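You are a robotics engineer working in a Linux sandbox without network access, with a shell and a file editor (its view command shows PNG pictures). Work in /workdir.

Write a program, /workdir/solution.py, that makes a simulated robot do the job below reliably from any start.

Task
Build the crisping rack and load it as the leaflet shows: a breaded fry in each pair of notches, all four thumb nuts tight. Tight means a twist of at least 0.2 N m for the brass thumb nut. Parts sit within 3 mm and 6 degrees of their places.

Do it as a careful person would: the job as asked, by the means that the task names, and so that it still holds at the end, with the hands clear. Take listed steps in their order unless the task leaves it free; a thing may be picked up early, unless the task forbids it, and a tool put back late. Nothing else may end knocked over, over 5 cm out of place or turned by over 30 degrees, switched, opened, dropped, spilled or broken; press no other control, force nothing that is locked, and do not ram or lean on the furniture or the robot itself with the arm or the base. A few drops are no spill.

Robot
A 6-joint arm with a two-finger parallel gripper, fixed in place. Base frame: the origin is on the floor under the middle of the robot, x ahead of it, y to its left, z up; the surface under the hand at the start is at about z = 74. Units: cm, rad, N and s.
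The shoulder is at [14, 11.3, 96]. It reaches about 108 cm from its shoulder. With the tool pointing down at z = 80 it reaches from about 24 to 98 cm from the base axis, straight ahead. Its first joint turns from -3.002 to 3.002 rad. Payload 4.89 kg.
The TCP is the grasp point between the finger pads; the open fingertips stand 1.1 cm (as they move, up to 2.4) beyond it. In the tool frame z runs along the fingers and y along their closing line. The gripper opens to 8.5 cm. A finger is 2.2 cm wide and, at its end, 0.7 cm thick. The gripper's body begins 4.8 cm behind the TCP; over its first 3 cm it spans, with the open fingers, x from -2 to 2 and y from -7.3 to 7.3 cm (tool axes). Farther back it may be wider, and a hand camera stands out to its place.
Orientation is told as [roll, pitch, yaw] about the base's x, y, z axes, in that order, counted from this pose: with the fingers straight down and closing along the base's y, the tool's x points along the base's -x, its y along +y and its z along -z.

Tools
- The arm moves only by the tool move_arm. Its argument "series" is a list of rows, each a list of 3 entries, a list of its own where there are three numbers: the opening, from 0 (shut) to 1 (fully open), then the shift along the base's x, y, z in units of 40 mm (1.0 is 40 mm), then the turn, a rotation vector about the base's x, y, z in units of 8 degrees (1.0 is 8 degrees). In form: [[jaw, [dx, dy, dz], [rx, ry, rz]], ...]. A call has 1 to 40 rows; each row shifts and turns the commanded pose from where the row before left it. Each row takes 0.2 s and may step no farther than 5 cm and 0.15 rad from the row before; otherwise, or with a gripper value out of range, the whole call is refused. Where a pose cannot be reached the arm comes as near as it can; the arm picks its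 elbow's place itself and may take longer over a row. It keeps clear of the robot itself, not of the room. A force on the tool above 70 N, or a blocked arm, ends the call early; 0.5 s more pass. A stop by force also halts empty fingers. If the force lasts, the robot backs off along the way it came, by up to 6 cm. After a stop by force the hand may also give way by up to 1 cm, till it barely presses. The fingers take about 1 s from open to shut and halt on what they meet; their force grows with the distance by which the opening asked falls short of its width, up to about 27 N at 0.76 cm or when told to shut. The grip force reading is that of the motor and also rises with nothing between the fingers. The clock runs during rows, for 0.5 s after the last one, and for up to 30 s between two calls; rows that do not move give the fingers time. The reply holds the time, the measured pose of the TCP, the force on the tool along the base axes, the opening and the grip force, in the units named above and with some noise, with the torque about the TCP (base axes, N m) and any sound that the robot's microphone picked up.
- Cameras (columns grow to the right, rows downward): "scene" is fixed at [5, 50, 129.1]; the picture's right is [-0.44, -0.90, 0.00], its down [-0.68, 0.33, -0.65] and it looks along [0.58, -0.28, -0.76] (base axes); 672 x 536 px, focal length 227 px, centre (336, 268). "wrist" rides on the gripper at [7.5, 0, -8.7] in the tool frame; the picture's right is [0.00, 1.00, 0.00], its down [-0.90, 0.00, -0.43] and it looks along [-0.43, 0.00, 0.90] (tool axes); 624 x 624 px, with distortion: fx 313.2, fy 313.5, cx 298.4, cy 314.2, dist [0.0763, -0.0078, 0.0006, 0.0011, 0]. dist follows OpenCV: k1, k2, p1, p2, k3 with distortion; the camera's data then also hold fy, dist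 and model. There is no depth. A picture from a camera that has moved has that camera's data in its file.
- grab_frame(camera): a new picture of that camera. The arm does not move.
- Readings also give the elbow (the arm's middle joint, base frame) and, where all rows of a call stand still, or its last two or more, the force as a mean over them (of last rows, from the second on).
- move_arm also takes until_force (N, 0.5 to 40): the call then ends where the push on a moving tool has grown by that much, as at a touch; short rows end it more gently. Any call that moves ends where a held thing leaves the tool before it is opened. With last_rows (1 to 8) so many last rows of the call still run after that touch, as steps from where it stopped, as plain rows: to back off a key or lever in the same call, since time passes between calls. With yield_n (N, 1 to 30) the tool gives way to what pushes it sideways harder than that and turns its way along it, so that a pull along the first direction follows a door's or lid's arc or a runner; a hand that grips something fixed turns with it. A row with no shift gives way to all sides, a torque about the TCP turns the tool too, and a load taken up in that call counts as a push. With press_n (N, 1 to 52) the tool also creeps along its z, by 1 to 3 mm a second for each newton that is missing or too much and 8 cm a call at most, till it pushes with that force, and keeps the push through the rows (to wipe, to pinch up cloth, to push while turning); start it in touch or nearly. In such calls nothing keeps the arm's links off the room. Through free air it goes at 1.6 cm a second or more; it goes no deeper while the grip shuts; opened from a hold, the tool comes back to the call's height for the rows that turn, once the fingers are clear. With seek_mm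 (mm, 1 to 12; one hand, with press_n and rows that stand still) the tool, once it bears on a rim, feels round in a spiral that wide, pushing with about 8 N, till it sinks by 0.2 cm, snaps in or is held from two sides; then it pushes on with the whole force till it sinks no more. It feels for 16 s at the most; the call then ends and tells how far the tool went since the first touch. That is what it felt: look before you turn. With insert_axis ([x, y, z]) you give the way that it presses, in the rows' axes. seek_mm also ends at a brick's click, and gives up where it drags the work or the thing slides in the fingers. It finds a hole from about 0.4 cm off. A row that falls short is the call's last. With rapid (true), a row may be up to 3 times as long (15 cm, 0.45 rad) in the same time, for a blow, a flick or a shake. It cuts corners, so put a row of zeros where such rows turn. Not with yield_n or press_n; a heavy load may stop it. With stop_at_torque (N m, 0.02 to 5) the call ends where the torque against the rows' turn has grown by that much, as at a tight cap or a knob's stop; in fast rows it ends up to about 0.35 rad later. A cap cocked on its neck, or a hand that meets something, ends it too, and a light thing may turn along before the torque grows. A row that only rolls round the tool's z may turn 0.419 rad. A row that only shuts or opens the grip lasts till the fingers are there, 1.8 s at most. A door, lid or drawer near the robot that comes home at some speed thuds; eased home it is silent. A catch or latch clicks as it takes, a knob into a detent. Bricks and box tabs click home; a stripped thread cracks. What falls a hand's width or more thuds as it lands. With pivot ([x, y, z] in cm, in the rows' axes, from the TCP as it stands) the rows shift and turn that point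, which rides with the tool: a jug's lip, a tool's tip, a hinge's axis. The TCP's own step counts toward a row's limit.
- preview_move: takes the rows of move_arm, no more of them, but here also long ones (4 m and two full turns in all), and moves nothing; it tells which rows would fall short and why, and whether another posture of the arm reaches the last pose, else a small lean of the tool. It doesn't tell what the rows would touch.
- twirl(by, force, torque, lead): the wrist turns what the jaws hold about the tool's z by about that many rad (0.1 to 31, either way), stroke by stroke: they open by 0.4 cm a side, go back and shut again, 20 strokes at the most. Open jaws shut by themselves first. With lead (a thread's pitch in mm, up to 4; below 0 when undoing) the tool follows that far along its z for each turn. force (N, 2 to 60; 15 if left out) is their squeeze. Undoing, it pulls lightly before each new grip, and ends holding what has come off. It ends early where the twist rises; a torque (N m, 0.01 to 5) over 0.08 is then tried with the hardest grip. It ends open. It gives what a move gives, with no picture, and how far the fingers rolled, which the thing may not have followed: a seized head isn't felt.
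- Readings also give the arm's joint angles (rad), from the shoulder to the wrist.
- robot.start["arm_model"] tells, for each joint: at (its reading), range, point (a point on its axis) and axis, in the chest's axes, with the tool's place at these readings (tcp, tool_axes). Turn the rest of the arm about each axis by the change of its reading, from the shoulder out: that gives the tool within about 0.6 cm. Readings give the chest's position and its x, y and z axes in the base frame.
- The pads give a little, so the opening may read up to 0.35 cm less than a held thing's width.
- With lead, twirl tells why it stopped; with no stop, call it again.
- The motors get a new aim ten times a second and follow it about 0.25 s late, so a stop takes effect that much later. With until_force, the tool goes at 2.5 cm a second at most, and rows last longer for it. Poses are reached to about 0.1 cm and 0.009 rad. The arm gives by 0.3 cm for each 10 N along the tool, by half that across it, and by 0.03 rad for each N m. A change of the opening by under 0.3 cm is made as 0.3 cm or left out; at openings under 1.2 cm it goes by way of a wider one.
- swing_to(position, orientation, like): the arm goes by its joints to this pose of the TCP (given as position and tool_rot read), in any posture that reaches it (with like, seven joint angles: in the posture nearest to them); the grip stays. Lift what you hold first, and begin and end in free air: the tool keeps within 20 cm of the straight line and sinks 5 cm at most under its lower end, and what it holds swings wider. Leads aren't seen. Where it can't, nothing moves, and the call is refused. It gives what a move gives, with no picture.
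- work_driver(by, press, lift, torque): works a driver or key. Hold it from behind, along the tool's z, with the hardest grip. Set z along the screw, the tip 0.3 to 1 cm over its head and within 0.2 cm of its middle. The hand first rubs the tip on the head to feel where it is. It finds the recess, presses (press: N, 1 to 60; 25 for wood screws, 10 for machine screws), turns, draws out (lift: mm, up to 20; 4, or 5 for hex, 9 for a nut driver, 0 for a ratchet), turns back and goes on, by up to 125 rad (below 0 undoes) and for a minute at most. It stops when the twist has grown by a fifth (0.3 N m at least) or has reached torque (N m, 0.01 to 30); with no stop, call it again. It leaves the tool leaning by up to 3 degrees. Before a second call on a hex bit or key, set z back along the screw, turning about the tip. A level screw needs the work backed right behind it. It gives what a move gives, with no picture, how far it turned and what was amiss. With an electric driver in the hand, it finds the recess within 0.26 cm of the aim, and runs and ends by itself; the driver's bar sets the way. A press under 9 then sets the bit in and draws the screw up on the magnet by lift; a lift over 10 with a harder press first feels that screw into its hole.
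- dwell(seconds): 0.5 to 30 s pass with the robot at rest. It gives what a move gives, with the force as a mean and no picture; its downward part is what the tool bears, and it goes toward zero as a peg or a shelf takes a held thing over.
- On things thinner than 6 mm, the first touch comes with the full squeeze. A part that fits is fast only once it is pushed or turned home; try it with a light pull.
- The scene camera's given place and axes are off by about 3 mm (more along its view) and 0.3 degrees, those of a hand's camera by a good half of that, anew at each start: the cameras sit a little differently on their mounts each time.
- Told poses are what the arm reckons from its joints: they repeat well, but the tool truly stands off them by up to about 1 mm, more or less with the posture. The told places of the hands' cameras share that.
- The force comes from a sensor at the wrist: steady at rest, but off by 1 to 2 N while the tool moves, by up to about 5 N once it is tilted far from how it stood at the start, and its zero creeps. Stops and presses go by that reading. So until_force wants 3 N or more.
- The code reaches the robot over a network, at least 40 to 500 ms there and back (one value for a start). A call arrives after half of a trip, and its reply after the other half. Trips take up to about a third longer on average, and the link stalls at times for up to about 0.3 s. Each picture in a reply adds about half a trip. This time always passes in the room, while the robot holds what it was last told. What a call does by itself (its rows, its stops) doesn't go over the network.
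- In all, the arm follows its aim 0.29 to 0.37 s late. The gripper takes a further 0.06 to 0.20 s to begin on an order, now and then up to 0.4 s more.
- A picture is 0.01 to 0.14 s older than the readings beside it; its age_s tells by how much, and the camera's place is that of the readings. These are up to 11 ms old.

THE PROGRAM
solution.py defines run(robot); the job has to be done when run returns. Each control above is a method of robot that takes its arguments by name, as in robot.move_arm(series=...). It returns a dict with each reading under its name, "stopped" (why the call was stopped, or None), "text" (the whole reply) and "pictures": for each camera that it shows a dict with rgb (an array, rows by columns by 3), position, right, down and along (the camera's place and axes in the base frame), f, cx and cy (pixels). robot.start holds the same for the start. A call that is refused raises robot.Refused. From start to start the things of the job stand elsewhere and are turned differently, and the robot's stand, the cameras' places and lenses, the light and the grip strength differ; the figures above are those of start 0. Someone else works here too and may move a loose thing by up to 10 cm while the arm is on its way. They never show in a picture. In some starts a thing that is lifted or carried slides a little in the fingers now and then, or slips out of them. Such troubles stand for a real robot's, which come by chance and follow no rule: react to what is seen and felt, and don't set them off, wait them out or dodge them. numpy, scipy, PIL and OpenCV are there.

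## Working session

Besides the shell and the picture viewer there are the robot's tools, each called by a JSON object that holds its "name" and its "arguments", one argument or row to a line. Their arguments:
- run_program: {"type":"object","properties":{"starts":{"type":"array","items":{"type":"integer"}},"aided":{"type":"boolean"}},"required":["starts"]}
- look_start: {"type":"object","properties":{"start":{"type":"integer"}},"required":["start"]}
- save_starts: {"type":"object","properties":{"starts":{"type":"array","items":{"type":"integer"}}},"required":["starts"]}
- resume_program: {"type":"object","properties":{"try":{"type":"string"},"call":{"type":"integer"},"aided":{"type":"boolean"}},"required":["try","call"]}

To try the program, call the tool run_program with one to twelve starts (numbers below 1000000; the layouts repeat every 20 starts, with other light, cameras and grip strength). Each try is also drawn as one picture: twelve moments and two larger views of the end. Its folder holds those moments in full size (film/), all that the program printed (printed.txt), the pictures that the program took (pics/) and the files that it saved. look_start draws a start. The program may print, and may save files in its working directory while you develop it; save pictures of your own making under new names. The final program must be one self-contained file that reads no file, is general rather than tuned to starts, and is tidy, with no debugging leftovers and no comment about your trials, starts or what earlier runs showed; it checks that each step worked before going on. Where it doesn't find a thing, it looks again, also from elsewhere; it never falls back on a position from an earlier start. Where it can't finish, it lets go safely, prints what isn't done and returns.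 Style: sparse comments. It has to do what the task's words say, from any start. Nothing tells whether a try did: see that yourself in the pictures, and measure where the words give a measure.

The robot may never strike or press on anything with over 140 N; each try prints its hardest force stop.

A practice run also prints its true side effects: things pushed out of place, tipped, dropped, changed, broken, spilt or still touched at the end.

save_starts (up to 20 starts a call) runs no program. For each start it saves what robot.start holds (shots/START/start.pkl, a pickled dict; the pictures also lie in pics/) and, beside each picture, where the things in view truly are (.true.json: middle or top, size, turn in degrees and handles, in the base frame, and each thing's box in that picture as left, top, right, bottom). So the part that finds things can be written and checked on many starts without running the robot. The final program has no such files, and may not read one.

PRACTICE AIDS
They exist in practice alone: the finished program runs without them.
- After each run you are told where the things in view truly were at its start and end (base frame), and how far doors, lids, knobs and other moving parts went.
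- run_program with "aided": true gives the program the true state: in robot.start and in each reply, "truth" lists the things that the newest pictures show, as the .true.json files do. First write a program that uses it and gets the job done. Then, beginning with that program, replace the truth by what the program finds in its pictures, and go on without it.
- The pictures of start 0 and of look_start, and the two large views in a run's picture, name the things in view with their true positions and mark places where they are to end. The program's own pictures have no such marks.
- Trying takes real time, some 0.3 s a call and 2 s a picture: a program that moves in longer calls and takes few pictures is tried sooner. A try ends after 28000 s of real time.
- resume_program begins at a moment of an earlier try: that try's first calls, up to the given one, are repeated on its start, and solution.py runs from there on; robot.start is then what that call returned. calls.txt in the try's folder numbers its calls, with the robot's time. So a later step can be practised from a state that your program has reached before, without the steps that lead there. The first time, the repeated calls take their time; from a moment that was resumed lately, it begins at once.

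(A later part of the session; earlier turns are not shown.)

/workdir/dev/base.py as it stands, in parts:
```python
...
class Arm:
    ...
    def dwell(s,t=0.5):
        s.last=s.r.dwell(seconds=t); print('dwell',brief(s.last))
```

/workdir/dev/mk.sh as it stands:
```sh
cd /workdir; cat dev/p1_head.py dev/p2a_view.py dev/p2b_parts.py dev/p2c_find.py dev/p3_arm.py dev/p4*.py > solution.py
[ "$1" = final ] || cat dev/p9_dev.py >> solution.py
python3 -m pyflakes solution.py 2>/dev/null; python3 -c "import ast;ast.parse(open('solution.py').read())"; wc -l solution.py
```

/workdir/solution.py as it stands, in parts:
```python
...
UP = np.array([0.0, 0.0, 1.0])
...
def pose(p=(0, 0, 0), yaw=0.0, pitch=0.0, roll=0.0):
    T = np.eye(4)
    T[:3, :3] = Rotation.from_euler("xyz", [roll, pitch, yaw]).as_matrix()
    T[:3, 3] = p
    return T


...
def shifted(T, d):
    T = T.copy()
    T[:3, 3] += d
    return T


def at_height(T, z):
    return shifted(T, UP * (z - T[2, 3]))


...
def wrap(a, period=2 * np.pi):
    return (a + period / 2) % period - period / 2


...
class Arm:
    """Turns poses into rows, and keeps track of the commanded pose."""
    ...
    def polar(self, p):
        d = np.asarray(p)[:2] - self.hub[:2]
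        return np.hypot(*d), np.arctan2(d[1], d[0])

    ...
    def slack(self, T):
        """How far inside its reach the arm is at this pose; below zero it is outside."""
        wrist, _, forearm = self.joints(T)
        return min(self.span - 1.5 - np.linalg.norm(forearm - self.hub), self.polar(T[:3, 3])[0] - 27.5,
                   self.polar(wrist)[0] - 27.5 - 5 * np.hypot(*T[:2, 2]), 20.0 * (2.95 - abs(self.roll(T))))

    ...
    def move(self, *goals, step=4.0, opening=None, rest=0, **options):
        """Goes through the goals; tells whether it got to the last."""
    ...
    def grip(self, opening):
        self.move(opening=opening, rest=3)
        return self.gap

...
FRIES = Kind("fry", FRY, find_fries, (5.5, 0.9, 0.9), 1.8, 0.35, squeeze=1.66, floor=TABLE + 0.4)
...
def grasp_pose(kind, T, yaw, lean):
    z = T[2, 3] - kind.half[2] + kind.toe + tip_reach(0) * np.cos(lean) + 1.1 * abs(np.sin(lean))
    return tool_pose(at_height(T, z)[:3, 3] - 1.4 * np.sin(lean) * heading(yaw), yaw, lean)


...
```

```bash
cd /workdir && for r in runs/013*; do echo "== $r"; cut -c1-200 $r/log.txt; done; for r in runs/017*; do echo "== $r"; sed 's/([0-9.]*)//g' $r/log.txt | cut -c1-220; done; head -c 2500 /tmp/exp3_*/log.txt
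```

```text
== runs/013_start11
[1.62] 1.77/3.9 1.77/3.3 1.77/2.8 1.77/2.5 1.77/2.4 1.77/2.9 1.77/2.3 1.77/3.0 1.77/2.8 1.77/2.7 1.77/2.5 1.77/2.5 1.77/2.8 1.77/2.4 1.77/3.2 1.77/2.0 1.77/2.9 1.77/2.4 1.77/2.8 1.77/2.5 1.77/2.4 1.77
[2.1, 1.62] 1.77/2.5 1.77/2.9 1.77/2.7 1.77/2.4 1.77/2.8 1.77/2.6 1.77/3.1 1.77/2.4 1.77/2.7 1.77/3.0 1.77/2.0 1.77/2.6 1.77/2.6 1.77/3.0 1.77/2.7 1.77/2.6 1.77/3.6 1.77/3.1 1.77/2.8 1.77/2.3 1.77/2.6
[2.1, 1.62] 1.77/2.6 1.77/3.5 1.77/3.2 1.77/3.0 1.77/2.5 1.77/2.6 1.77/3.7 1.77/3.2 1.77/2.8 1.77/2.6 1.77/3.3 1.77/2.6 1.77/3.3 1.77/3.6 1.77/3.3 1.77/2.9 1.77/2.8 1.77/2.5 1.77/3.0 1.77/3.0 1.77/2.6
[1.62] 1.77/3.2 1.77/2.6 1.77/2.5 1.77/2.3 1.77/2.5 1.77/2.5 1.77/3.1 1.77/3.0 1.77/2.8 1.77/2.6 1.77/2.4 1.77/3.0 1.77/2.4 1.77/2.8 1.77/2.9 1.77/2.3 1.77/2.6 1.77/2.5 1.77/2.7 1.77/2.2 1.77/2.8 1.77
[2.0, 1.68] 1.77/2.5 1.77/2.3 1.77/2.8 1.77/2.6 1.77/2.6 1.77/2.6 1.77/2.9 1.77/2.9 1.77/2.9 1.77/2.9 1.77/2.9 1.77/2.5 1.77/3.0 1.77/0.9 1.77/1.1 1.77/2.4 1.77/2.2 1.77/2.8 1.80/0.9 1.77/2.4 1.77/2.7
[1.68] 1.77/2.9 1.77/3.2 1.77/2.4 1.77/2.3 1.77/2.7 1.77/2.2 1.77/2.2 1.77/2.6 1.77/2.6 1.77/2.2 1.77/2.3 1.77/2.7 1.77/3.2 1.77/2.5 1.77/2.8 1.77/2.5 1.77/3.0 1.77/2.7 1.77/2.4 1.77/2.8 1.77/1.9 1.77
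== runs/013_start19
[1.62] 2.56/0.1! 1.68/0.0 1.68/0.1 1.68/0.1 1.68/0.0 1.68/0.1 1.68/0.2 1.68/0.0 1.68/0.2 1.68/0.1 1.68/0.1 1.68/0.0 1.68/0.1 1.68/0.0 1.68/0.0 1.68/0.0 1.60/1.0 1.64/0.3 1.64/0.5 1.64/0.0 1.64/0.0 1.6
[2.1, 1.62] 2.60/1.0 1.60/0.1 1.60/0.0 1.60/0.0 1.60/0.0 1.60/0.1 1.60/0.0 1.60/0.0 1.60/0.0 1.60/0.0 1.60/0.0 1.60/0.0 1.60/0.1 1.60/0.1 1.60/0.1 1.60/0.1 1.60/0.2 1.60/0.0 1.60/0.1 1.60/0.0 1.60/0.0
[2.1, 1.62] 1.76/3.4 1.76/3.8 1.60/0.1! 1.60/0.4 1.60/0.0 1.60/0.5 1.60/0.1 1.64/0.4 1.64/0.1 1.60/0.0 1.60/0.1 1.60/0.0 1.64/0.2 1.64/0.1 1.64/0.0 1.64/0.0 1.64/0.1 1.64/0.0 1.64/0.0 1.64/0.0 1.64/0.
[1.62] 1.60/0.1! 1.60/0.0 1.60/0.0 1.60/0.1 1.60/0.1 1.60/0.1 1.60/0.0 1.60/0.0 1.60/0.1 1.60/0.0 1.60/0.0 1.60/0.2 1.60/0.1 1.60/0.1 1.60/0.2 1.60/0.0 1.60/0.0 1.60/0.2 1.60/0.0 1.60/0.0 1.60/0.1 1.6
[2.0, 1.68] 1.76/1.3 1.76/3.0 1.81/0.3! 1.72/0.4 1.72/0.1 1.72/0.0 1.72/0.6 1.72/0.3 1.68/1.7 1.72/0.9 1.72/0.3 1.72/0.1 1.72/0.0 1.72/0.0 1.72/0.1 1.72/0.1 1.72/0.3 1.72/0.1 1.72/0.1 1.72/0.0 1.76/1.
[1.68] 1.81/0.3! 1.72/0.0 1.72/0.0 1.72/0.0 1.72/0.1 1.72/0.0 1.72/0.2 1.72/0.0 1.72/0.6 1.72/0.0 1.72/0.1 1.72/0.0 1.72/0.0 1.72/0.0 1.72/0.1 1.72/0.0 1.72/0.2 1.72/0.2 1.72/0.0 1.72/0.0 1.72/0.1 1.7
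== runs/013_start39
[1.62] 1.76/3.5 1.76/3.5 1.76/3.0 1.76/3.1 1.76/3.4 1.76/3.0 1.76/3.3 1.76/3.2 1.76/3.1 1.76/3.0 1.76/2.8 1.76/2.8 1.76/3.0 1.76/3.6 1.76/3.2 1.76/3.3 1.76/3.1 1.76/3.1 1.76/3.7 1.76/3.3 1.76/3.6 1.76
[2.1, 1.62] 1.76/2.8 1.76/3.2 1.76/2.5 1.76/3.8 1.76/3.7 1.76/3.5 1.76/3.5 1.76/3.4 1.76/3.3 1.76/3.4 1.76/3.9 1.76/2.9 1.76/3.5 1.76/3.5 1.76/3.4 1.76/3.4 1.76/3.6 1.76/3.6 1.76/3.6 1.76/3.9 1.76/3.2
[2.1, 1.62] 1.76/3.6 1.76/3.8 1.76/3.1 1.76/3.3 1.76/3.7 1.76/3.7 1.76/2.7 1.76/3.0 1.76/2.9 1.76/3.4 1.76/2.8 1.76/3.6 1.64/0.0! 1.64/0.2 1.64/0.1 1.64/0.1 1.64/0.0 1.64/0.1 1.64/0.1 1.64/0.1 1.68/0.
[1.62] 1.64/0.1! 1.64/0.1 1.64/0.1 1.64/0.1 1.64/0.1 1.64/0.0 1.64/0.1 1.64/0.0 1.64/0.1 1.64/0.1 1.64/0.0 1.64/0.0 1.64/0.1 1.64/0.0 1.68/0.1 1.68/0.2 1.68/0.0 1.68/0.0 1.68/0.2 1.68/0.1 1.68/0.0 1.6
[2.0, 1.68] 1.76/2.2 1.76/3.0 1.76/1.7 1.76/2.2 1.76/2.3 1.76/0.0! 1.72/0.1 1.64/0.4 1.68/0.2 1.68/0.4 1.68/0.1 1.68/0.0 1.68/0.1 1.68/0.1 1.72/0.1 1.72/0.1 1.72/0.0 1.72/0.2 1.72/0.1 1.72/0.2 1.72/0.
[1.68] 1.76/1.5 1.76/2.6 1.76/3.1 1.76/1.5 1.76/2.4 1.76/2.7 1.76/1.1 1.76/2.0 1.76/3.3 1.76/1.1 1.76/2.8 1.76/2.6 1.81/1.2 1.76/2.3 1.76/2.2 1.76/1.1 1.76/2.0 1.76/3.3 1.76/1.2 1.76/2.3 1.76/2.5 1.76
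== runs/013_start4
[1.62] 1.76/2.9 1.76/2.7 1.76/3.6 1.76/2.7 1.76/3.4 1.76/2.5 1.76/3.1 1.76/2.5 1.76/3.4 1.76/2.4 1.76/2.5 1.76/2.9 1.76/2.6 1.76/2.4 1.76/3.1 1.76/2.8 1.76/2.6 1.88/1.4! 1.60/0.1 1.63/0.4 1.63/0.1 1.6
[2.1, 1.62] 1.73/3.1! 1.76/2.8 1.76/2.4 1.76/2.4 1.76/3.1 1.76/2.1 1.76/2.7 1.76/2.3 1.76/2.4 1.76/2.8 1.76/3.0 1.76/1.9 1.76/2.5 1.76/2.6 1.76/2.3 1.76/3.0 1.76/2.6 1.76/2.3 1.76/2.6 1.76/2.3 1.76/1.
[2.1, 1.62] 1.76/3.3 1.76/2.6 1.76/2.9 1.76/2.7 1.76/2.7 1.76/3.7 1.76/2.8 1.76/3.3 1.76/3.8 1.76/2.5 1.76/3.3 1.76/2.7 1.76/2.8 1.76/2.6 1.76/3.4 2.08/1.2! 1.68/1.6 1.68/2.3 1.73/0.4 1.68/1.8 1.68/2.
[1.62] 1.76/2.8 1.76/2.8 1.73/2.9 1.76/3.1 1.76/2.1 1.76/2.3 1.76/2.4 1.76/2.5 1.76/2.9 1.76/2.0 1.76/1.9 1.76/2.3 1.76/2.4 1.76/2.4 1.73/2.4 1.73/2.3 1.73/2.4 1.76/2.5 1.76/1.8 1.76/2.8 1.76/2.6 1.76
[2.0, 1.68] 1.73/0.0! 1.68/0.0 1.68/0.2 1.73/0.1 1.73/0.0 1.73/0.0 1.73/0.0 1.73/0.0 1.68/0.0 1.68/0.1 1.68/0.5 1.68/0.0 1.73/0.2 1.73/0.0 1.73/0.1 1.73/0.2 1.73/0.1 1.73/0.1 1.68/0.0 1.68/0.0 1.68/0.
[1.68] 1.88/0.6! 1.73/0.2 1.73/1.6 1.76/1.0 1.73/1.6 1.76/0.2 1.73/2.0 1.73/0.5 1.73/2.1 1.73/0.6 1.73/1.4 1.76/1.1 1.73/1.1 1.73/0.8 1.73/1.7 1.73/1.3 1.73/1.7 1.76/0.5 1.73/1.7 1.73/0.7 1.73/0.1 1.7
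== runs/017_start11
   first 1.68/0.1! FAIL
   first 1.77/2.9 along 1.77/3.1 plain 1.77/2.3 yaw 1.77/2.7 yaw 1.77/2.2 rest 1.77/2.6 z 1.77/2.8 z 1.77/3.1 lat 1.77/2.5 along 1.77/2.6 lat 1.77/2.4
   first 1.77/3.1 lat 1.77/2.6 yaw 1.77/2.8 along 1.77/2.9 along 1.77/2.2 z 1.77/2.8 rest 1.77/2.8 lat 1.77/2.6 yaw 1.77/3.1 plain 1.77/2.4 z 1.77/2.7
   first 1.77/2.6 yaw 1.77/2.7 yaw 1.77/2.6 z 1.77/2.5 rest 1.77/2.8 along 1.77/2.5 lat 1.77/3.0 z 1.77/3.0 along 1.77/3.2 plain 1.77/2.3 lat 1.77/2.7
   first 1.77/2.2 z 1.77/2.3 lat 1.77/2.6 plain 1.77/2.9 rest 1.77/2.6 yaw 1.77/2.6 yaw 1.77/2.2 along 1.77/3.3 along 1.77/3.3 z 1.77/2.2 lat 1.77/3.1
   first 1.77/2.5 z 1.77/2.6 along 1.77/2.3 lat 1.77/3.0 rest 1.77/2.6 lat 1.77/2.9 along 1.77/2.5 z 1.77/2.2 plain 1.77/2.7 yaw 1.77/2.8 yaw 1.77/2.7
   first 1.77/2.5 along 1.77/2.4 plain 1.77/2.3 z 1.77/3.1 z 1.77/2.8 along 1.77/3.0 yaw 1.77/2.8 lat 1.77/2.8 yaw 1.77/2.9 lat 1.77/2.5 rest 1.77/2.3
== runs/017_start19
   first 1.76/3.4 along 1.76/2.8 lat 1.76/3.3 z 1.76/3.1 rest 1.76/3.8 plain 1.76/3.3 yaw 1.76/3.0 along 1.76/3.4 yaw 1.76/3.5 z 1.76/4.1 lat 1.76/4.0
   first 1.76/3.5 along 1.76/3.2 plain 1.76/3.6 yaw 1.76/3.8 yaw 1.76/3.8 rest 1.76/3.9 z 1.76/3.2 z 1.76/3.0 lat 1.76/3.3 along 1.76/3.6 lat 1.76/3.4
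   first 1.76/3.4 lat 1.76/3.2 yaw 1.76/3.4 along 1.76/3.6 along 1.76/3.5 z 1.76/3.8 rest 1.76/3.2 lat 1.76/3.6 yaw 1.76/3.6 plain 1.76/3.7 z 1.76/3.5
   first 1.76/3.1 yaw 1.76/3.7 yaw 1.76/3.1 z 1.76/3.1 rest 1.76/4.0 along 1.76/3.6 lat 1.76/3.5 z 1.76/3.6 along 1.76/3.2 plain 1.76/3.6 lat 1.76/3.3
   first 1.76/3.4 z 1.76/3.7 lat 1.76/3.4 plain 1.76/3.7 rest 1.76/3.7 yaw 1.76/3.5 yaw 1.76/3.1 along 1.76/3.8 along 1.76/3.2 z 1.76/3.1 lat 1.76/3.5
   first 1.76/3.4 z 1.76/3.3 along 1.76/3.2 lat 1.76/3.5 rest 1.76/3.7 lat 1.76/3.6 along 1.76/3.6 z 1.76/3.0 plain 1.76/3.1 yaw 1.76/3.6 yaw 1.76/3.5
   first 1.76/3.1 along 1.76/3.7 plain 1.76/3.7 z 1.76/4.3 z 1.76/3.6 along 1.76/3.6 yaw 1.76/3.5 lat 1.76/3.6 yaw 1.76/3.6 lat 1.76/3.1 rest 1.76/3.6
== runs/017_start39
   first 1.76/3.2 along 1.76/3.9 lat 1.76/3.4 z 1.76/3.4 rest 1.76/3.1 plain 1.76/3.0 yaw 1.76/2.8 along 1.76/3.5 yaw 1.76/3.2 z 1.76/3.7 lat 1.76/3.2
   first 1.76/3.0 along 1.76/3.2 plain 1.76/3.5 yaw 1.76/3.2 yaw 1.76/3.1 rest 1.76/3.2 z 1.76/2.6 z 1.76/3.3 lat 1.76/3.5 along 1.76/3.0 lat 1.76/3.4
   first 1.76/3.3 lat 1.76/3.7 yaw 1.76/3.1 along 1.76/3.0 along 1.76/3.4 z 1.76/3.0 rest 1.76/3.0 lat 1.76/3.3 yaw 1.76/3.2 plain 1.76/3.5 z 1.76/3.3
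   first 1.76/2.9 yaw 1.76/2.9 yaw 1.76/3.8 z 1.76/3.7 rest 1.76/2.9 along 1.76/3.5 lat 1.76/3.7 z 1.76/3.9 along 1.76/2.9 plain 1.76/3.6 lat 1.76/3.9
   first 1.76/3.2 z 1.76/3.3 lat 1.76/3.1 plain 1.76/3.2 rest 1.76/3.8 yaw 1.76/2.8 yaw 1.76/3.7 along 1.76/3.1 along 1.76/3.3 z 1.76/3.1 lat 1.76/3.2
   first 1.76/3.3 z 1.76/3.2 along 1.76/3.5 lat 1.76/3.8 rest 1.76/3.3 lat 1.76/3.7 along 1.76/3.3 z 1.76/3.0 plain 1.76/3.1 yaw 1.76/3.6 yaw 1.76/3.9
   first 1.76/3.2 along 1.76/3.9 plain 1.76/3.0 z 1.76/3.5 z 1.76/3.6 along 1.76/3.0 yaw 1.76/3.3 lat 1.76/3.1 yaw 1.76/2.7 lat 1.76/3.5 rest 1.76/2.8
== runs/017_start4
   first 1.76/3.2 along 1.76/2.7 lat 1.76/2.1 z 1.76/2.7 rest 1.76/2.5 plain 1.76/2.4 yaw 1.76/2.1 along 1.76/2.4 yaw 1.76/2.7 z 1.76/2.5 lat 1.76/2.3
   first 1.76/2.1 along 1.76/2.3 plain 1.76/2.6 yaw 1.76/2.0 yaw 1.76/2.0 rest 1.76/1.9 z 1.76/2.1 z 1.76/2.3 lat 1.76/1.8 along 1.76/2.3 lat 1.76/1.9
   first 1.76/3.0 lat 1.76/2.8 yaw 1.76/2.5 along 1.76/2.8 along 1.76/2.8 z 1.76/2.5 rest 1.76/1.7 lat 1.76/2.4 yaw 1.76/2.1 plain 1.76/1.8 z 1.76/2.6
   first 1.76/2.5 yaw 1.76/2.2 yaw 1.76/2.5 z 1.76/2.7 rest 1.76/2.1 along 1.76/2.6 lat 1.76/2.6 z 1.76/2.6 along 1.76/2.5 plain 1.76/2.2 lat 1.76/2.2
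   first 1.76/2.5 z 1.76/2.3 lat 1.76/2.2 plain 1.76/2.8 rest 1.76/2.2 yaw 1.76/2.3 yaw 1.76/2.8 along 1.76/1.8 along 1.76/2.0 z 1.76/2.7 lat 1.76/1.7
   first 1.76/2.0 z 1.76/2.2 along 1.76/2.1 lat 1.76/1.2 rest 1.76/2.5 lat 1.76/2.1 along 1.76/1.8 z 1.76/2.4 plain 1.76/2.4 yaw 1.76/1.9 yaw 1.76/2.2
   first 1.76/2.2 along 1.76/2.2 plain 1.76/2.2 z 1.76/2.7 z 1.76/2.6 along 1.76/2.0 yaw 1.76/2.3 lat 1.76/2.3 yaw 1.76/2.3 lat 1.76/2.2 rest 1.76/2.8
plan 0
   2.2:2.56/0.0! 3.2:1.64/1.0 4.3:1.64/0.6 | 1.9:1.64/0.8 3.0:1.64/0.5 4.0:1.64/0.3 | 1.9:1.64/0.4 2.9:1.64/0.7 4.0:1.64/0.3 |
   2.3:1.60/0.1! 3.4:1.60/0.0 4.5:1.60/0.1 | 1.9:1.60/0.0 2.9:1.60/0.0 4.0:1.60/0.1 | 1.9:1.60/0.1 3.0:1.60/0.1 4.0:1.60/0.0 |
   1.9:1.76/3.7 2.9:1.76/3.5 4.0:1.76/3.7 | 1.9:1.76/3.3 2.9:1.76/3.6 4.0:1.76/4.2 | 1.9:1.76/2.8 3.0:1.76/3.0 4.0:1.76/3.3 |
   2.0:1.76/4.4 3.1:1.76/3.2 4.1:1.76/2.8 | 1.8:1.76/3.7 2.9:1.76/3.9 3.9:1.76/3.4 | 1.9:1.76/3.3 2.9:1.76/3.4 4.0:1.76/3.2 |
   1.9:1.76/3.9 3.0:1.76/2.9 4.1:1.76/3.7 | 1.8:1.76/3.4 2.9:1.76/3.8 4.0:1.76/3.6 | 1.9:1.76/3.7 2.9:1.76/3.2 4.0:1.76/4.1 |
   2.7:2.12/1.2! 3.7:1.60/0.1 4.8:1.60/0.1 | 1.8:1.60/0.2 2.9:1.60/0.0 3.9:1.60/0.2 | 1.8:1.60/0.0 2.9:1.60/0.1 4.0:1.60/0.0 |
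   1.8:1.76/4.5 2.9:1.76/4.6 4.0:1.76/4.5 | 1.9:1.76/3.5 3.0:1.76/4.3 4.0:1.76/3.4 | 1.9:1.76/3.5 2.9:1.76/3.5 4.0:1.76/4.1 |
```

```bash
cd /workdir && for r in runs/014*; do echo "== $r"; awk '/^\[/{if(n)print h, n, "last:", l3, "|", l2, "|", l; h=$0; n=0; l="";l2="";l3=""; next} {n++; l3=l2; l2=l; l=$0} END{print h,n,"last:",l3,"|",l2,"|",l}' $r/log.txt | sed 's/3\.[23][0-9]*\/0\.[0-9](.\..)//g; s/  */ /g' | cut -c1-230; done
```

```text
== runs/014_start19
[1.95, 1.62] [52.6, -50.8, 75.3] 4 last: 1.99/0.1(1.7) 1.64/1.8(1.3) | 1.91/0.2(1.5) 1.68/0.6(1.3) | 1.95/0.1(1.6) 1.68/0.3(1.3) 
[1.62] [52.1, -56.0, 75.3] 16 last: 1.76/3.3(1.7) | 1.76/3.7(1.7) | 1.76/3.4(1.5) 
[2.4, 1.95, 1.62] [51.6, -61.1, 75.3] 16 last: 2.44/0.1(1.7) 1.91/0.0(1.5) 1.76/3.8(1.8) | 2.39/0.0(1.4) 1.91/0.1(1.5) 1.76/3.8(1.2) | 2.39/0.0(1.5) 1.91/0.0(1.4) 1.76/3.9(1.3) 
[1.95, 1.62] [65.9, -52.0, 75.3] 16 last: 1.91/0.1(1.7) 1.76/3.4(1.3) | 1.91/0.1(1.7) 1.76/3.3(1.2) | 1.91/0.1(1.4) 1.76/3.0(1.3) 
[2.05, 1.72] [51.2, -66.3, 75.3] 10 last: 2.04/0.1(1.6) 2.31/1.2!(1.8) | 2.04/0.0(1.5) 1.76/0.1(1.2) | 2.04/0.2(1.6) 1.76/0.0(1.3) 
[2.4, 1.95, 1.62] [65.5, -57.2, 75.3] 3 last: 2.44/0.0(1.5) 1.95/0.0(1.4) 2.56/0.6(1.9) | 2.35/0.0(1.5) 1.95/0.0(1.5) 1.68/0.0(1.2) | 2.35/0.0(1.4) 1.95/0.1(1.5) 1.68/0.0(1.3) 
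[1.95, 1.62] [65.0, -62.3, 75.3] 4 last: 1.91/0.1(1.6) 1.64/0.5(1.3) | 1.91/0.0(1.7) 1.64/1.2(1.3) | 1.95/0.1(1.7) 1.64/0.1(1.2) 
== runs/014_start39
[1.95, 1.62] [52.6, -50.8, 75.3] 16 last: 1.92/0.1(1.5) 1.76/3.4(1.4) | 1.92/0.1(1.6) 1.76/3.2(1.3) | 1.92/0.0(1.8) 1.76/3.5(1.3) 
[1.62] [52.1, -56.0, 75.3] 16 last: 1.76/3.5(1.8) | 1.76/3.4(1.8) | 1.76/2.9(1.8) 
[2.4, 1.95, 1.62] [51.6, -61.2, 75.3] 16 last: 2.44/0.1(1.5) 1.92/0.0(1.6) 1.76/3.2(1.3) | 2.44/0.1(1.7) 1.92/0.1(1.6) 1.76/2.8(1.5) | 2.44/0.0(1.6) 1.92/0.0(1.5) 1.76/2.8(1.4) 
[1.95, 1.62] [65.9, -52.0, 75.3] 16 last: 1.92/0.1(1.8) 1.76/3.2(1.3) | 1.92/0.1(1.7) 1.76/3.3(1.4) | 1.92/0.0(1.7) 1.76/3.9(1.4) 
[2.05, 1.72] [51.2, -66.3, 75.3] 16 last: 2.09/0.0(1.8) 1.76/2.4(1.3) | 2.04/0.1(1.7) 1.81/1.4(1.4) | 2.09/0.0(1.6) 1.76/1.9(1.3) 
[2.4, 1.95, 1.62] [65.4, -57.2, 75.3] 4 last: 2.37/0.0(1.5) 1.96/0.1(1.6) 1.64/1.5(1.4) | 2.44/0.0(1.5) 1.92/0.1(1.6) 1.68/1.1(1.3) | 2.37/0.0(1.8) 1.96/0.0(1.5) 1.68/0.1(1.4) 
[1.95, 1.62] [65.0, -62.4, 75.3] 6 last: 1.96/0.0(1.8) 1.64/2.3(1.4) | 1.96/0.1(1.7) 1.68/0.8(1.4) | 1.96/0.1(1.6) 1.68/0.3(1.3) 
== runs/014_start4
[1.95, 1.62] [58.1, -2.6, 75.3] 16 last: 1.92/0.0(2.1) 1.76/2.7(1.7) | 1.92/0.0(2.1) 1.76/3.2(2.4) | 1.92/0.2(2.1) 1.76/2.7(1.8) 
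[1.62] [62.1, -5.9, 75.3] 16 last: 1.76/2.5(2.1) | 1.76/2.2(2.1) | 1.76/2.4(2.1) 
[2.4, 1.95, 1.62] [66.1, -9.2, 75.3] 16 last: 2.44/0.1(1.9) 1.92/0.0(2.0) 1.76/3.6(2.4) | 2.44/0.2(2.1) 1.92/0.0(1.9) 1.76/2.2(1.7) | 2.44/0.1(1.9) 1.92/0.1(1.9) 1.76/3.0(2.5) 
[1.95, 1.62] [66.6, 7.8, 75.3] 16 last: 1.92/0.0(2.2) 1.73/2.9(1.7) | 1.92/0.1(2.2) 1.73/2.1(1.7) | 1.92/0.1(2.1) 1.73/2.4(1.7) 
[2.05, 1.72] [70.6, 4.4, 75.3] 16 last: 2.04/0.0(2.2) 1.80/1.1(1.7) | 2.08/0.1(2.1) 1.76/1.3(1.7) | 2.04/0.2(2.3) 1.76/0.1!(1.9) 
[2.4, 1.95, 1.62] [70.1, -12.5, 75.3] 16 last: 2.40/0.0(1.9) 1.92/0.1(1.9) 1.73/2.7(1.7) | 2.40/0.0(2.1) 1.92/0.0(1.9) 1.73/2.4(1.7) | 2.40/0.0(1.9) 1.92/0.0(1.9) 1.73/2.7(1.7) 
[1.95, 1.62] [74.6, 1.1, 75.3] 16 last: 1.96/0.1(2.1) 1.68/2.6(1.7) | 1.96/0.1(2.1) 1.68/2.3(1.7) | 1.96/0.0(2.1) 1.73/1.0(1.7) 
== runs/014_start59
[1.95, 1.62] [52.6, -50.8, 75.3] 16 last: 1.93/0.2(1.6) 1.75/3.0(1.3) | 1.93/0.1(1.8) 1.75/3.5(1.4) | 1.93/0.1(1.6) 1.75/3.1(1.4) 
[1.62] [52.1, -56.0, 75.3] 16 last: 1.75/3.3(1.8) | 1.75/2.8(1.8) | 1.75/3.1(1.7) 
[2.4, 1.95, 1.62] [51.6, -61.2, 75.3] 16 last: 2.45/0.1(1.5) 1.93/0.2(1.6) 1.75/3.5(1.4) | 2.45/0.0(1.5) 1.93/0.1(1.6) 1.75/3.3(1.4) | 2.45/0.1(1.7) 1.93/0.1(1.5) 1.75/3.1(1.4) 
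[1.95, 1.62] [65.9, -52.0, 75.3] 16 last: 1.93/0.0(1.8) 1.75/3.0(1.4) | 1.93/0.1(1.8) 1.75/3.7(1.4) | 1.93/0.0(1.8) 1.75/3.4(1.4) 
[2.05, 1.72] [51.2, -66.3, 75.3] 6 last: 2.03/0.1(1.6) 1.78/1.0(1.4) | 2.06/0.1(1.7) 1.75/1.8(1.4) | 2.03/0.0(1.6) 1.78/0.2(1.3) 
[2.4, 1.95, 1.62] [65.4, -57.2, 75.3] 16 last: 2.45/0.1(1.7) 1.93/0.1(1.6) 1.75/3.5(1.4) | 2.45/0.1(1.5) 1.93/0.1(1.6) 1.75/3.1(1.4) | 2.45/0.1(1.6) 1.93/0.1(1.6) 1.75/3.5(1.4) 
[1.95, 1.62] [65.0, -62.4, 75.3] 16 last: 1.93/0.1(1.6) 1.75/2.8(1.4) | 1.93/0.2(1.6) 1.75/2.8(1.4) | 1.93/0.1(1.8) 1.75/3.5(1.5) 
```

```bash
cd /workdir && grep -h "left the tool" runs/0{12,18,22}*/log.txt | awk '{for(i=1;i<=NF;i++) {if($i=="gap") g=$(i+1)"/"$(i+2); if($i=="t") {t=$(i+1); z=$(i+4)}; if($i=="row") r=$(i+1)}; printf "%s n=%s t=%s z=%s %s row%s\n", $1,$3,t,z,g,r}' | awk '$2!="n=3"' | tr '\n' ';'; echo; sed -n '/#35 /,/#46 /p' runs/022_start14/log.txt | cut -c1-230
```

```text
#212 n=14 t=449.1 z=89.34] 0.0/31.0 row6:;#211 n=8 t=395.6 z=89.47] 0.0/22.3 row8:;#38 n=8 t=92.0 z=86.78] 0.0/29.7 row7:;#233 n=8 t=501.1 z=84.73] 0.0/29.2 row5:;#185 n=8 t=390.2 z=84.23] 0.0/21.3 row5:;#233 n=8 t=474.2 z=89.34] 0.0/12.2 row8:;#134 n=8 t=293.2 z=90.26] 0.0/35.0 row7:;#190 n=8 t=427.4 z=85.53] 0.0/32.0 row6:;#39 n=12 t=81.3 z=89.32] 0.0/26.7 row12:;#430 n=6 t=835.5 z=89.93] 0.0/26.1 row6:;#249 n=8 t=1135.7 z=77.67] 1.68/0.1 row1:;
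  #35 move_arm 7  t 72.2 [46.37, 54.26, 79.25] [0.0, -0.003, -0.791] F [0.3, -0.3, -0.1] gap 2.96 0.0 
  #36 move_arm 6 {'until_force': 4.0} t 74.1 [46.39, 54.23, 76.74] [0.0, -0.003, -0.791] F [0.4, 0.5, 0.0] gap 2.96 0.1 
  = lower <46.39 54.22 76.72|0.000 0.000 -0.789> 4.00 -> 0.00 
  #37 move_arm 3  t 76.1 [46.38, 54.23, 76.75] [0.002, -0.003, -0.791] F [0.1, 0.4, -0.1] gap 1.41 32.7 
 < pick -> True 
 > place <0.00 3.60 3.10|0.000 0.000 0.000>
  > line_up <0.00 3.60 3.10|0.000 0.000 0.000> 3.14
   #38 move_arm 8  t 78.4 [46.38, 54.26, 89.25] [0.0, -0.003, -0.791] F [-0.1, 0.5, -1.6] gap 1.41 32.7 
   #39 move_arm 12  t 81.3 [67.88, 31.28, 89.32] [0.005, -0.002, -0.894] F [0.6, 1.0, 0.0] gap 0.0 26.7 stopped in row 12: the held thing left the tool; the commanded pose is now the measured one
  < line_up -> None 
 < place -> False 
 > search rail
  #40 move_arm 13  t 84.6 [71.39, 33.08, 95.08] [0.002, -0.002, 0.469] F [-0.6, -0.4, 0.7] gap 8.51 0.0 
  #41 picture wrist
  stock 3 of ffffffffrrsssstttt
  #42 move_arm 21  t 90.0 [67.85, 31.21, 101.96] [-0.002, 0.0, 2.869] F [0.7, -0.3, -0.3] gap 8.51 0.0 
  #43 picture wrist
  stock 7 of ffffffffrrsssstttt
 < search {'everywhere': False} -> False 
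 = choose rail (<0.00 3.60 3.10|0.000 0.000 0.000>) -> (rail<36.94 45.08 74.90|0.000 0.000 2.443> <0.00 3.60 3.10|0.000 0.000 0.000>) 
 > pick rail<36.94 45.08 74.90|0.000 0.000 2.443> <0.00 3.60 3.10|0.000 0.000 0.000>
  #44 move_arm 30  t 97.3 [36.93, 45.1, 87.52] [-0.002, -0.002, -0.7] F [1.0, 0.5, 0.2] gap 2.96 0.1 
  #45 picture wrist
  stock 1 of ffffffffrrsssstttt
  = close_in rail<36.95 45.08 74.90|0.000 0.000 -0.700> <0.00 3.60 3.10|0.000 0.000 0.000> -> (-4.31 <36.95 45.08 76.72|0.000 0.000 -0.700> 2.90 0.00) 
  #46 move_arm 6  t 99.5 [36.94, 45.03, 79.21] [0.001, 0.002, -0.7] F [-0.3, 0.5, -0.3] gap 2.96 0.0 
```

```bash
cd /workdir && ls runs/013_start19 runs/017_start19 | head -20; head -8 runs/013_start19/calls.txt | cut -c1-330; echo; head -8 runs/017_start19/calls.txt | cut -c1-330; echo; head -7 runs/016_start19/calls.txt | cut -c1-330; sed -n '245,249p' runs/022_start9/calls.txt | cut -c1-330
```

```text
runs/013_start19:
calls.txt
film
film.png
log.txt
pics
printed.txt
solution.py

runs/017_start19:
calls.txt
film
film.png
log.txt
pics
printed.txt
solution.py
1 3.9 s move_arm
2 6.1 s move_arm
3 9.2 s move_arm
4 12.0 s move_arm
5 14.6 s move_arm
6 17.1 s move_arm
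7 19.8 s move_arm
8 22.5 s move_arm

1 4.3 s move_arm
2 5.7 s move_arm
3 6.6 s move_arm
4 8.2 s move_arm
5 9.9 s move_arm
6 10.8 s move_arm
7 12.4 s move_arm
8 14.1 s move_arm

1 4.3 s move_arm
2 5.7 s move_arm
3 6.6 s move_arm
4 8.8 s move_arm
5 9.8 s dwell
6 10.9 s dwell
7 12.6 s move_arm
245 1128.3 s grab_frame
246 1130.5 s move_arm
247 1132.3 s move_arm
248 1135.0 s move_arm
249 1135.7 s move_arm
```

```bash
cd /workdir && tail -32 runs/013_start19/solution.py
```

```text
        self.opening = self.gap
        return abs(self.reply.get("fingers rolled", 0.0)), "rose" in (self.reply["stopped"] or "")

def run(robot):
    arm = Arm(robot); rng = np.random.default_rng(1)
    out = open('log.txt', 'w')
    T = robot.start['truth']
    if isinstance(T, dict): T = T.get('things') or [x for v in T.values() for x in (v.get('things', []) if isinstance(v, dict) else v)]
    fries = {tuple(t['centre']): t for t in T if 'fry' in t['name']}
    fries = sorted(fries.values(), key=lambda t: arm.polar(t['centre'])[0])[:6]
    plans = [[1.62], [2.1, 1.62], [2.1, 1.62], [1.62], [2.0, 1.68], [1.68]]
    for t, plan in zip(fries, plans):
        yaw = np.radians(t['yaw'] + 90); az = arm.polar(t['centre'])[1]
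        yaw = az + wrap(yaw - az, np.pi)
        G = tool_pose(t['centre'][:2] + [77.17], yaw)
        if arm.slack(G) < 0: continue
        arm.move(at_height(arm.aim, max(arm.aim[2, 3], 90)), at_height(G, 90), opening=3.3); arm.move(G, step=2.0)
        res = []
        for k in range(30):
            P = shifted(G, rng.uniform(-0.1, 0.1, 3)); P[:3, :3] = pose(yaw=rng.uniform(-0.015, 0.015))[:3, :3] @ P[:3, :3]
            arm.opening = 3.3
            rows = arm.series(arm.aim, [arm.aim, P, P])
            for o in plan:
                arm.opening = o; rows += arm.series(P, [P])
            rows += arm.series(P, [P, P])
            arm.reply = robot.move_arm(series=rows); arm.aim = P
            res.append('%.2f/%.1f%s' % (arm.gap, arm.reply['grip_force'], '!' if arm.reply['stopped'] else ''))
            if arm.reply['stopped']: arm.forget()
            if sum('!' in r for r in res) > 1: break
        arm.grip(3.3)
        out.write('%s %s\n' % (plan, ' '.join(res))); out.flush()
    arm.move(at_height(arm.aim, 95))
```

```bash
cd /workdir && cat > dev/t30.py <<'E'
import numpy as np,re
for run in ('013_start11','013_start19','013_start39','013_start4'):
    rng=np.random.default_rng(1); ok=[]
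    for l in open(f'runs/{run}/log.txt'):
        res=l[l.index(']')+1:].split(); done=False
        for k,r in enumerate(res):
            d=rng.uniform(-0.1,0.1,3); y=rng.uniform(-0.015,0.015)
            if done: continue
            if '!' in r: print(run,k,r,d.round(2),round(y,3)); done=True
            else: ok.append(d[2])
    print('  ok',len(ok),np.percentile(ok,[0,10,50]).round(2))
for run in ('014_start19','014_start39','014_start4','014_start59'):
    rng=np.random.default_rng(1); ok=[]
    for l in open(f'runs/{run}/log.txt'):
        if l.startswith('['): done=False;k=0; continue
        d=rng.uniform(-0.1,0.1,3); y=rng.uniform(-0.015,0.015); k+=1
        r=l.split()[-2]
        if done: continue
        g=float(r.split('/')[0])
        if '!' in r or g<1.70 or g>1.85: print(run,k,r,d.round(2),round(y,3)); done=True
        else: ok.append(d[2])
    print('  ok',len(ok),np.percentile(ok,[0,10,50]).round(2))
E
python3 dev/t30.py
```

```text
  ok 180 [-0.1  -0.08 -0.02]
013_start19 0 2.56/0.1! [ 0.    0.09 -0.07] 0.013
013_start19 2 1.60/0.1! [0.05 0.03 0.02] -0.014
013_start19 0 1.60/0.1! [ 0.07 -0.09  0.07] 0.009
013_start19 2 1.81/0.3! [-0.04  0.01 -0.03] 0.011
013_start19 0 1.81/0.3! [-0.05 -0.09  0.05] 0.014
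  ok 34 [-0.1  -0.08 -0.03]
013_start39 21 1.83/0.8! [0.07 0.05 0.02] -0.006
013_start39 12 1.64/0.0! [ 0.03  0.04 -0.07] -0.014
013_start39 0 1.64/0.1! [ 0.07 -0.09  0.07] 0.009
013_start39 5 1.76/0.0! [-0.02 -0.09 -0.07] 0.007
  ok 98 [-0.1  -0.08 -0.01]
013_start4 17 1.88/1.4! [ 0.06  0.09 -0.07] -0.001
013_start4 0 1.73/3.1! [0.02 0.07 0.05] -0.004
013_start4 15 2.08/1.2! [-0.01 -0.08  0.03] 0.003
013_start4 0 1.73/0.0! [-0.07  0.01  0.01] -0.011
013_start4 0 1.88/0.6! [-0.09 -0.09 -0.08] 0.01
  ok 62 [-0.08 -0.07 -0.02]
014_start19 1 1.55/0.0(1.9) [ 0.    0.09 -0.07] 0.013
014_start19 8 2.31/1.2!(1.8) [0.03 0.07 0.09] -0.014
014_start19 1 2.56/0.6(1.9) [0.05 0.03 0.02] -0.014
014_start19 1 1.99/0.4!(2.0) [-0.01  0.08 -0.04] -0.014
  ok 55 [-0.09 -0.07  0.01]
014_start39 1 2.56/0.1!(2.0) [-0.06 -0.07  0.1 ] -0.015
014_start39 2 1.68/1.5(1.4) [-0.06  0.03 -0.06] -0.008
  ok 81 [-0.09 -0.08  0.  ]
014_start4 8 1.73/2.7!(3.1) [-0.02 -0.1  -0.05] -0.002
014_start4 10 1.73/2.2!(2.9) [-0.09 -0.07 -0.06] 0.001
014_start4 16 1.76/0.1!(1.9) [ 0.03  0.02 -0.09] -0.013
014_start4 11 1.73/2.6!(2.7) [ 0.07 -0.09  0.07] 0.009
014_start4 8 1.68/2.4!(2.7) [ 0.02 -0.09 -0.08] -0.009
  ok 80 [-0.09 -0.07 -0.  ]
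  ok 102 [-0.09 -0.07 -0.  ]
```

```bash
cd /workdir && cat > dev/exp6.py <<'E'

def run(robot):
    arm = Arm(robot)
    out = open('log.txt', 'w')
    T = robot.start['truth']
    if isinstance(T, dict): T = T.get('things') or [x for v in T.values() for x in (v.get('things', []) if isinstance(v, dict) else v)]
    fries = {tuple(t['centre']): t for t in T if 'fry' in t['name']}
    fries = sorted(fries.values(), key=lambda t: arm.polar(t['centre'])[0])
    rng = np.random.default_rng(int(abs(robot.start['pictures']['wrist']['f']) * 1000))
    for n, t in enumerate(fries):
        yaw = np.radians(t['yaw'] + 90); az = arm.polar(t['centre'])[1]
        yaw = az + wrap(yaw - az, np.pi)
        C = pose(t['centre'], yaw)
        G = grasp_pose(FRIES, C, yaw, 0)
        if arm.slack(G) < 2: continue
        arm.move(at_height(arm.aim, max(arm.aim[2, 3], 82)), at_height(G, 82), opening=3.3); arm.move(G, step=2.0)
        a = b = 0.0
        for k in range(14):
            dyaw = rng.choice([0, 0.005, 0.01, 0.015, 0.025, 0.05, 0.1]) * (-np.sign(a) or 1)
            lat = rng.choice([0, 0.05, 0.1, 0.3]) * (-np.sign(b) or 1)
            asked = rng.choice([1.56, 1.66, 1.72]); wide = rng.choice([3.3, 2.5]); lean = rng.choice([0, 0, -0.2]); dz = rng.choice([0, 0.35]); rows = rng.choice([1, 3])
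            a += dyaw; b += lat
            P = shifted(grasp_pose(FRIES, C @ pose((0, b, 0)), yaw + a, lean), dz * UP)
            arm.move(arm.aim, P, opening=wide)
            t0 = arm.reply['time']
            arm.move(opening=asked, rest=rows)
            bad = bool(arm.reply['stopped']) or arm.reply['grip_force'] > 8 or not 1.705 < arm.gap < 1.85
            out.write('%d %d %.1f %.3f %.2f %.2f %.1f %.1f %.2f %d | %.2f %.1f %.1f %d %d\n' % (n, k, arm.polar(t['centre'])[0], dyaw, lat, asked, wide, lean, dz, rows, arm.gap, arm.reply['grip_force'], arm.reply['time'] - t0, bool(arm.reply['stopped']), bad)); out.flush()
            if bad: robot.dwell(seconds=1.5); break
        arm.grip(3.3)
    arm.move(at_height(arm.aim, 95))
E
sh dev/mk.sh final && cat dev/exp6.py >> solution.py
```

```text
1348 solution.py
```

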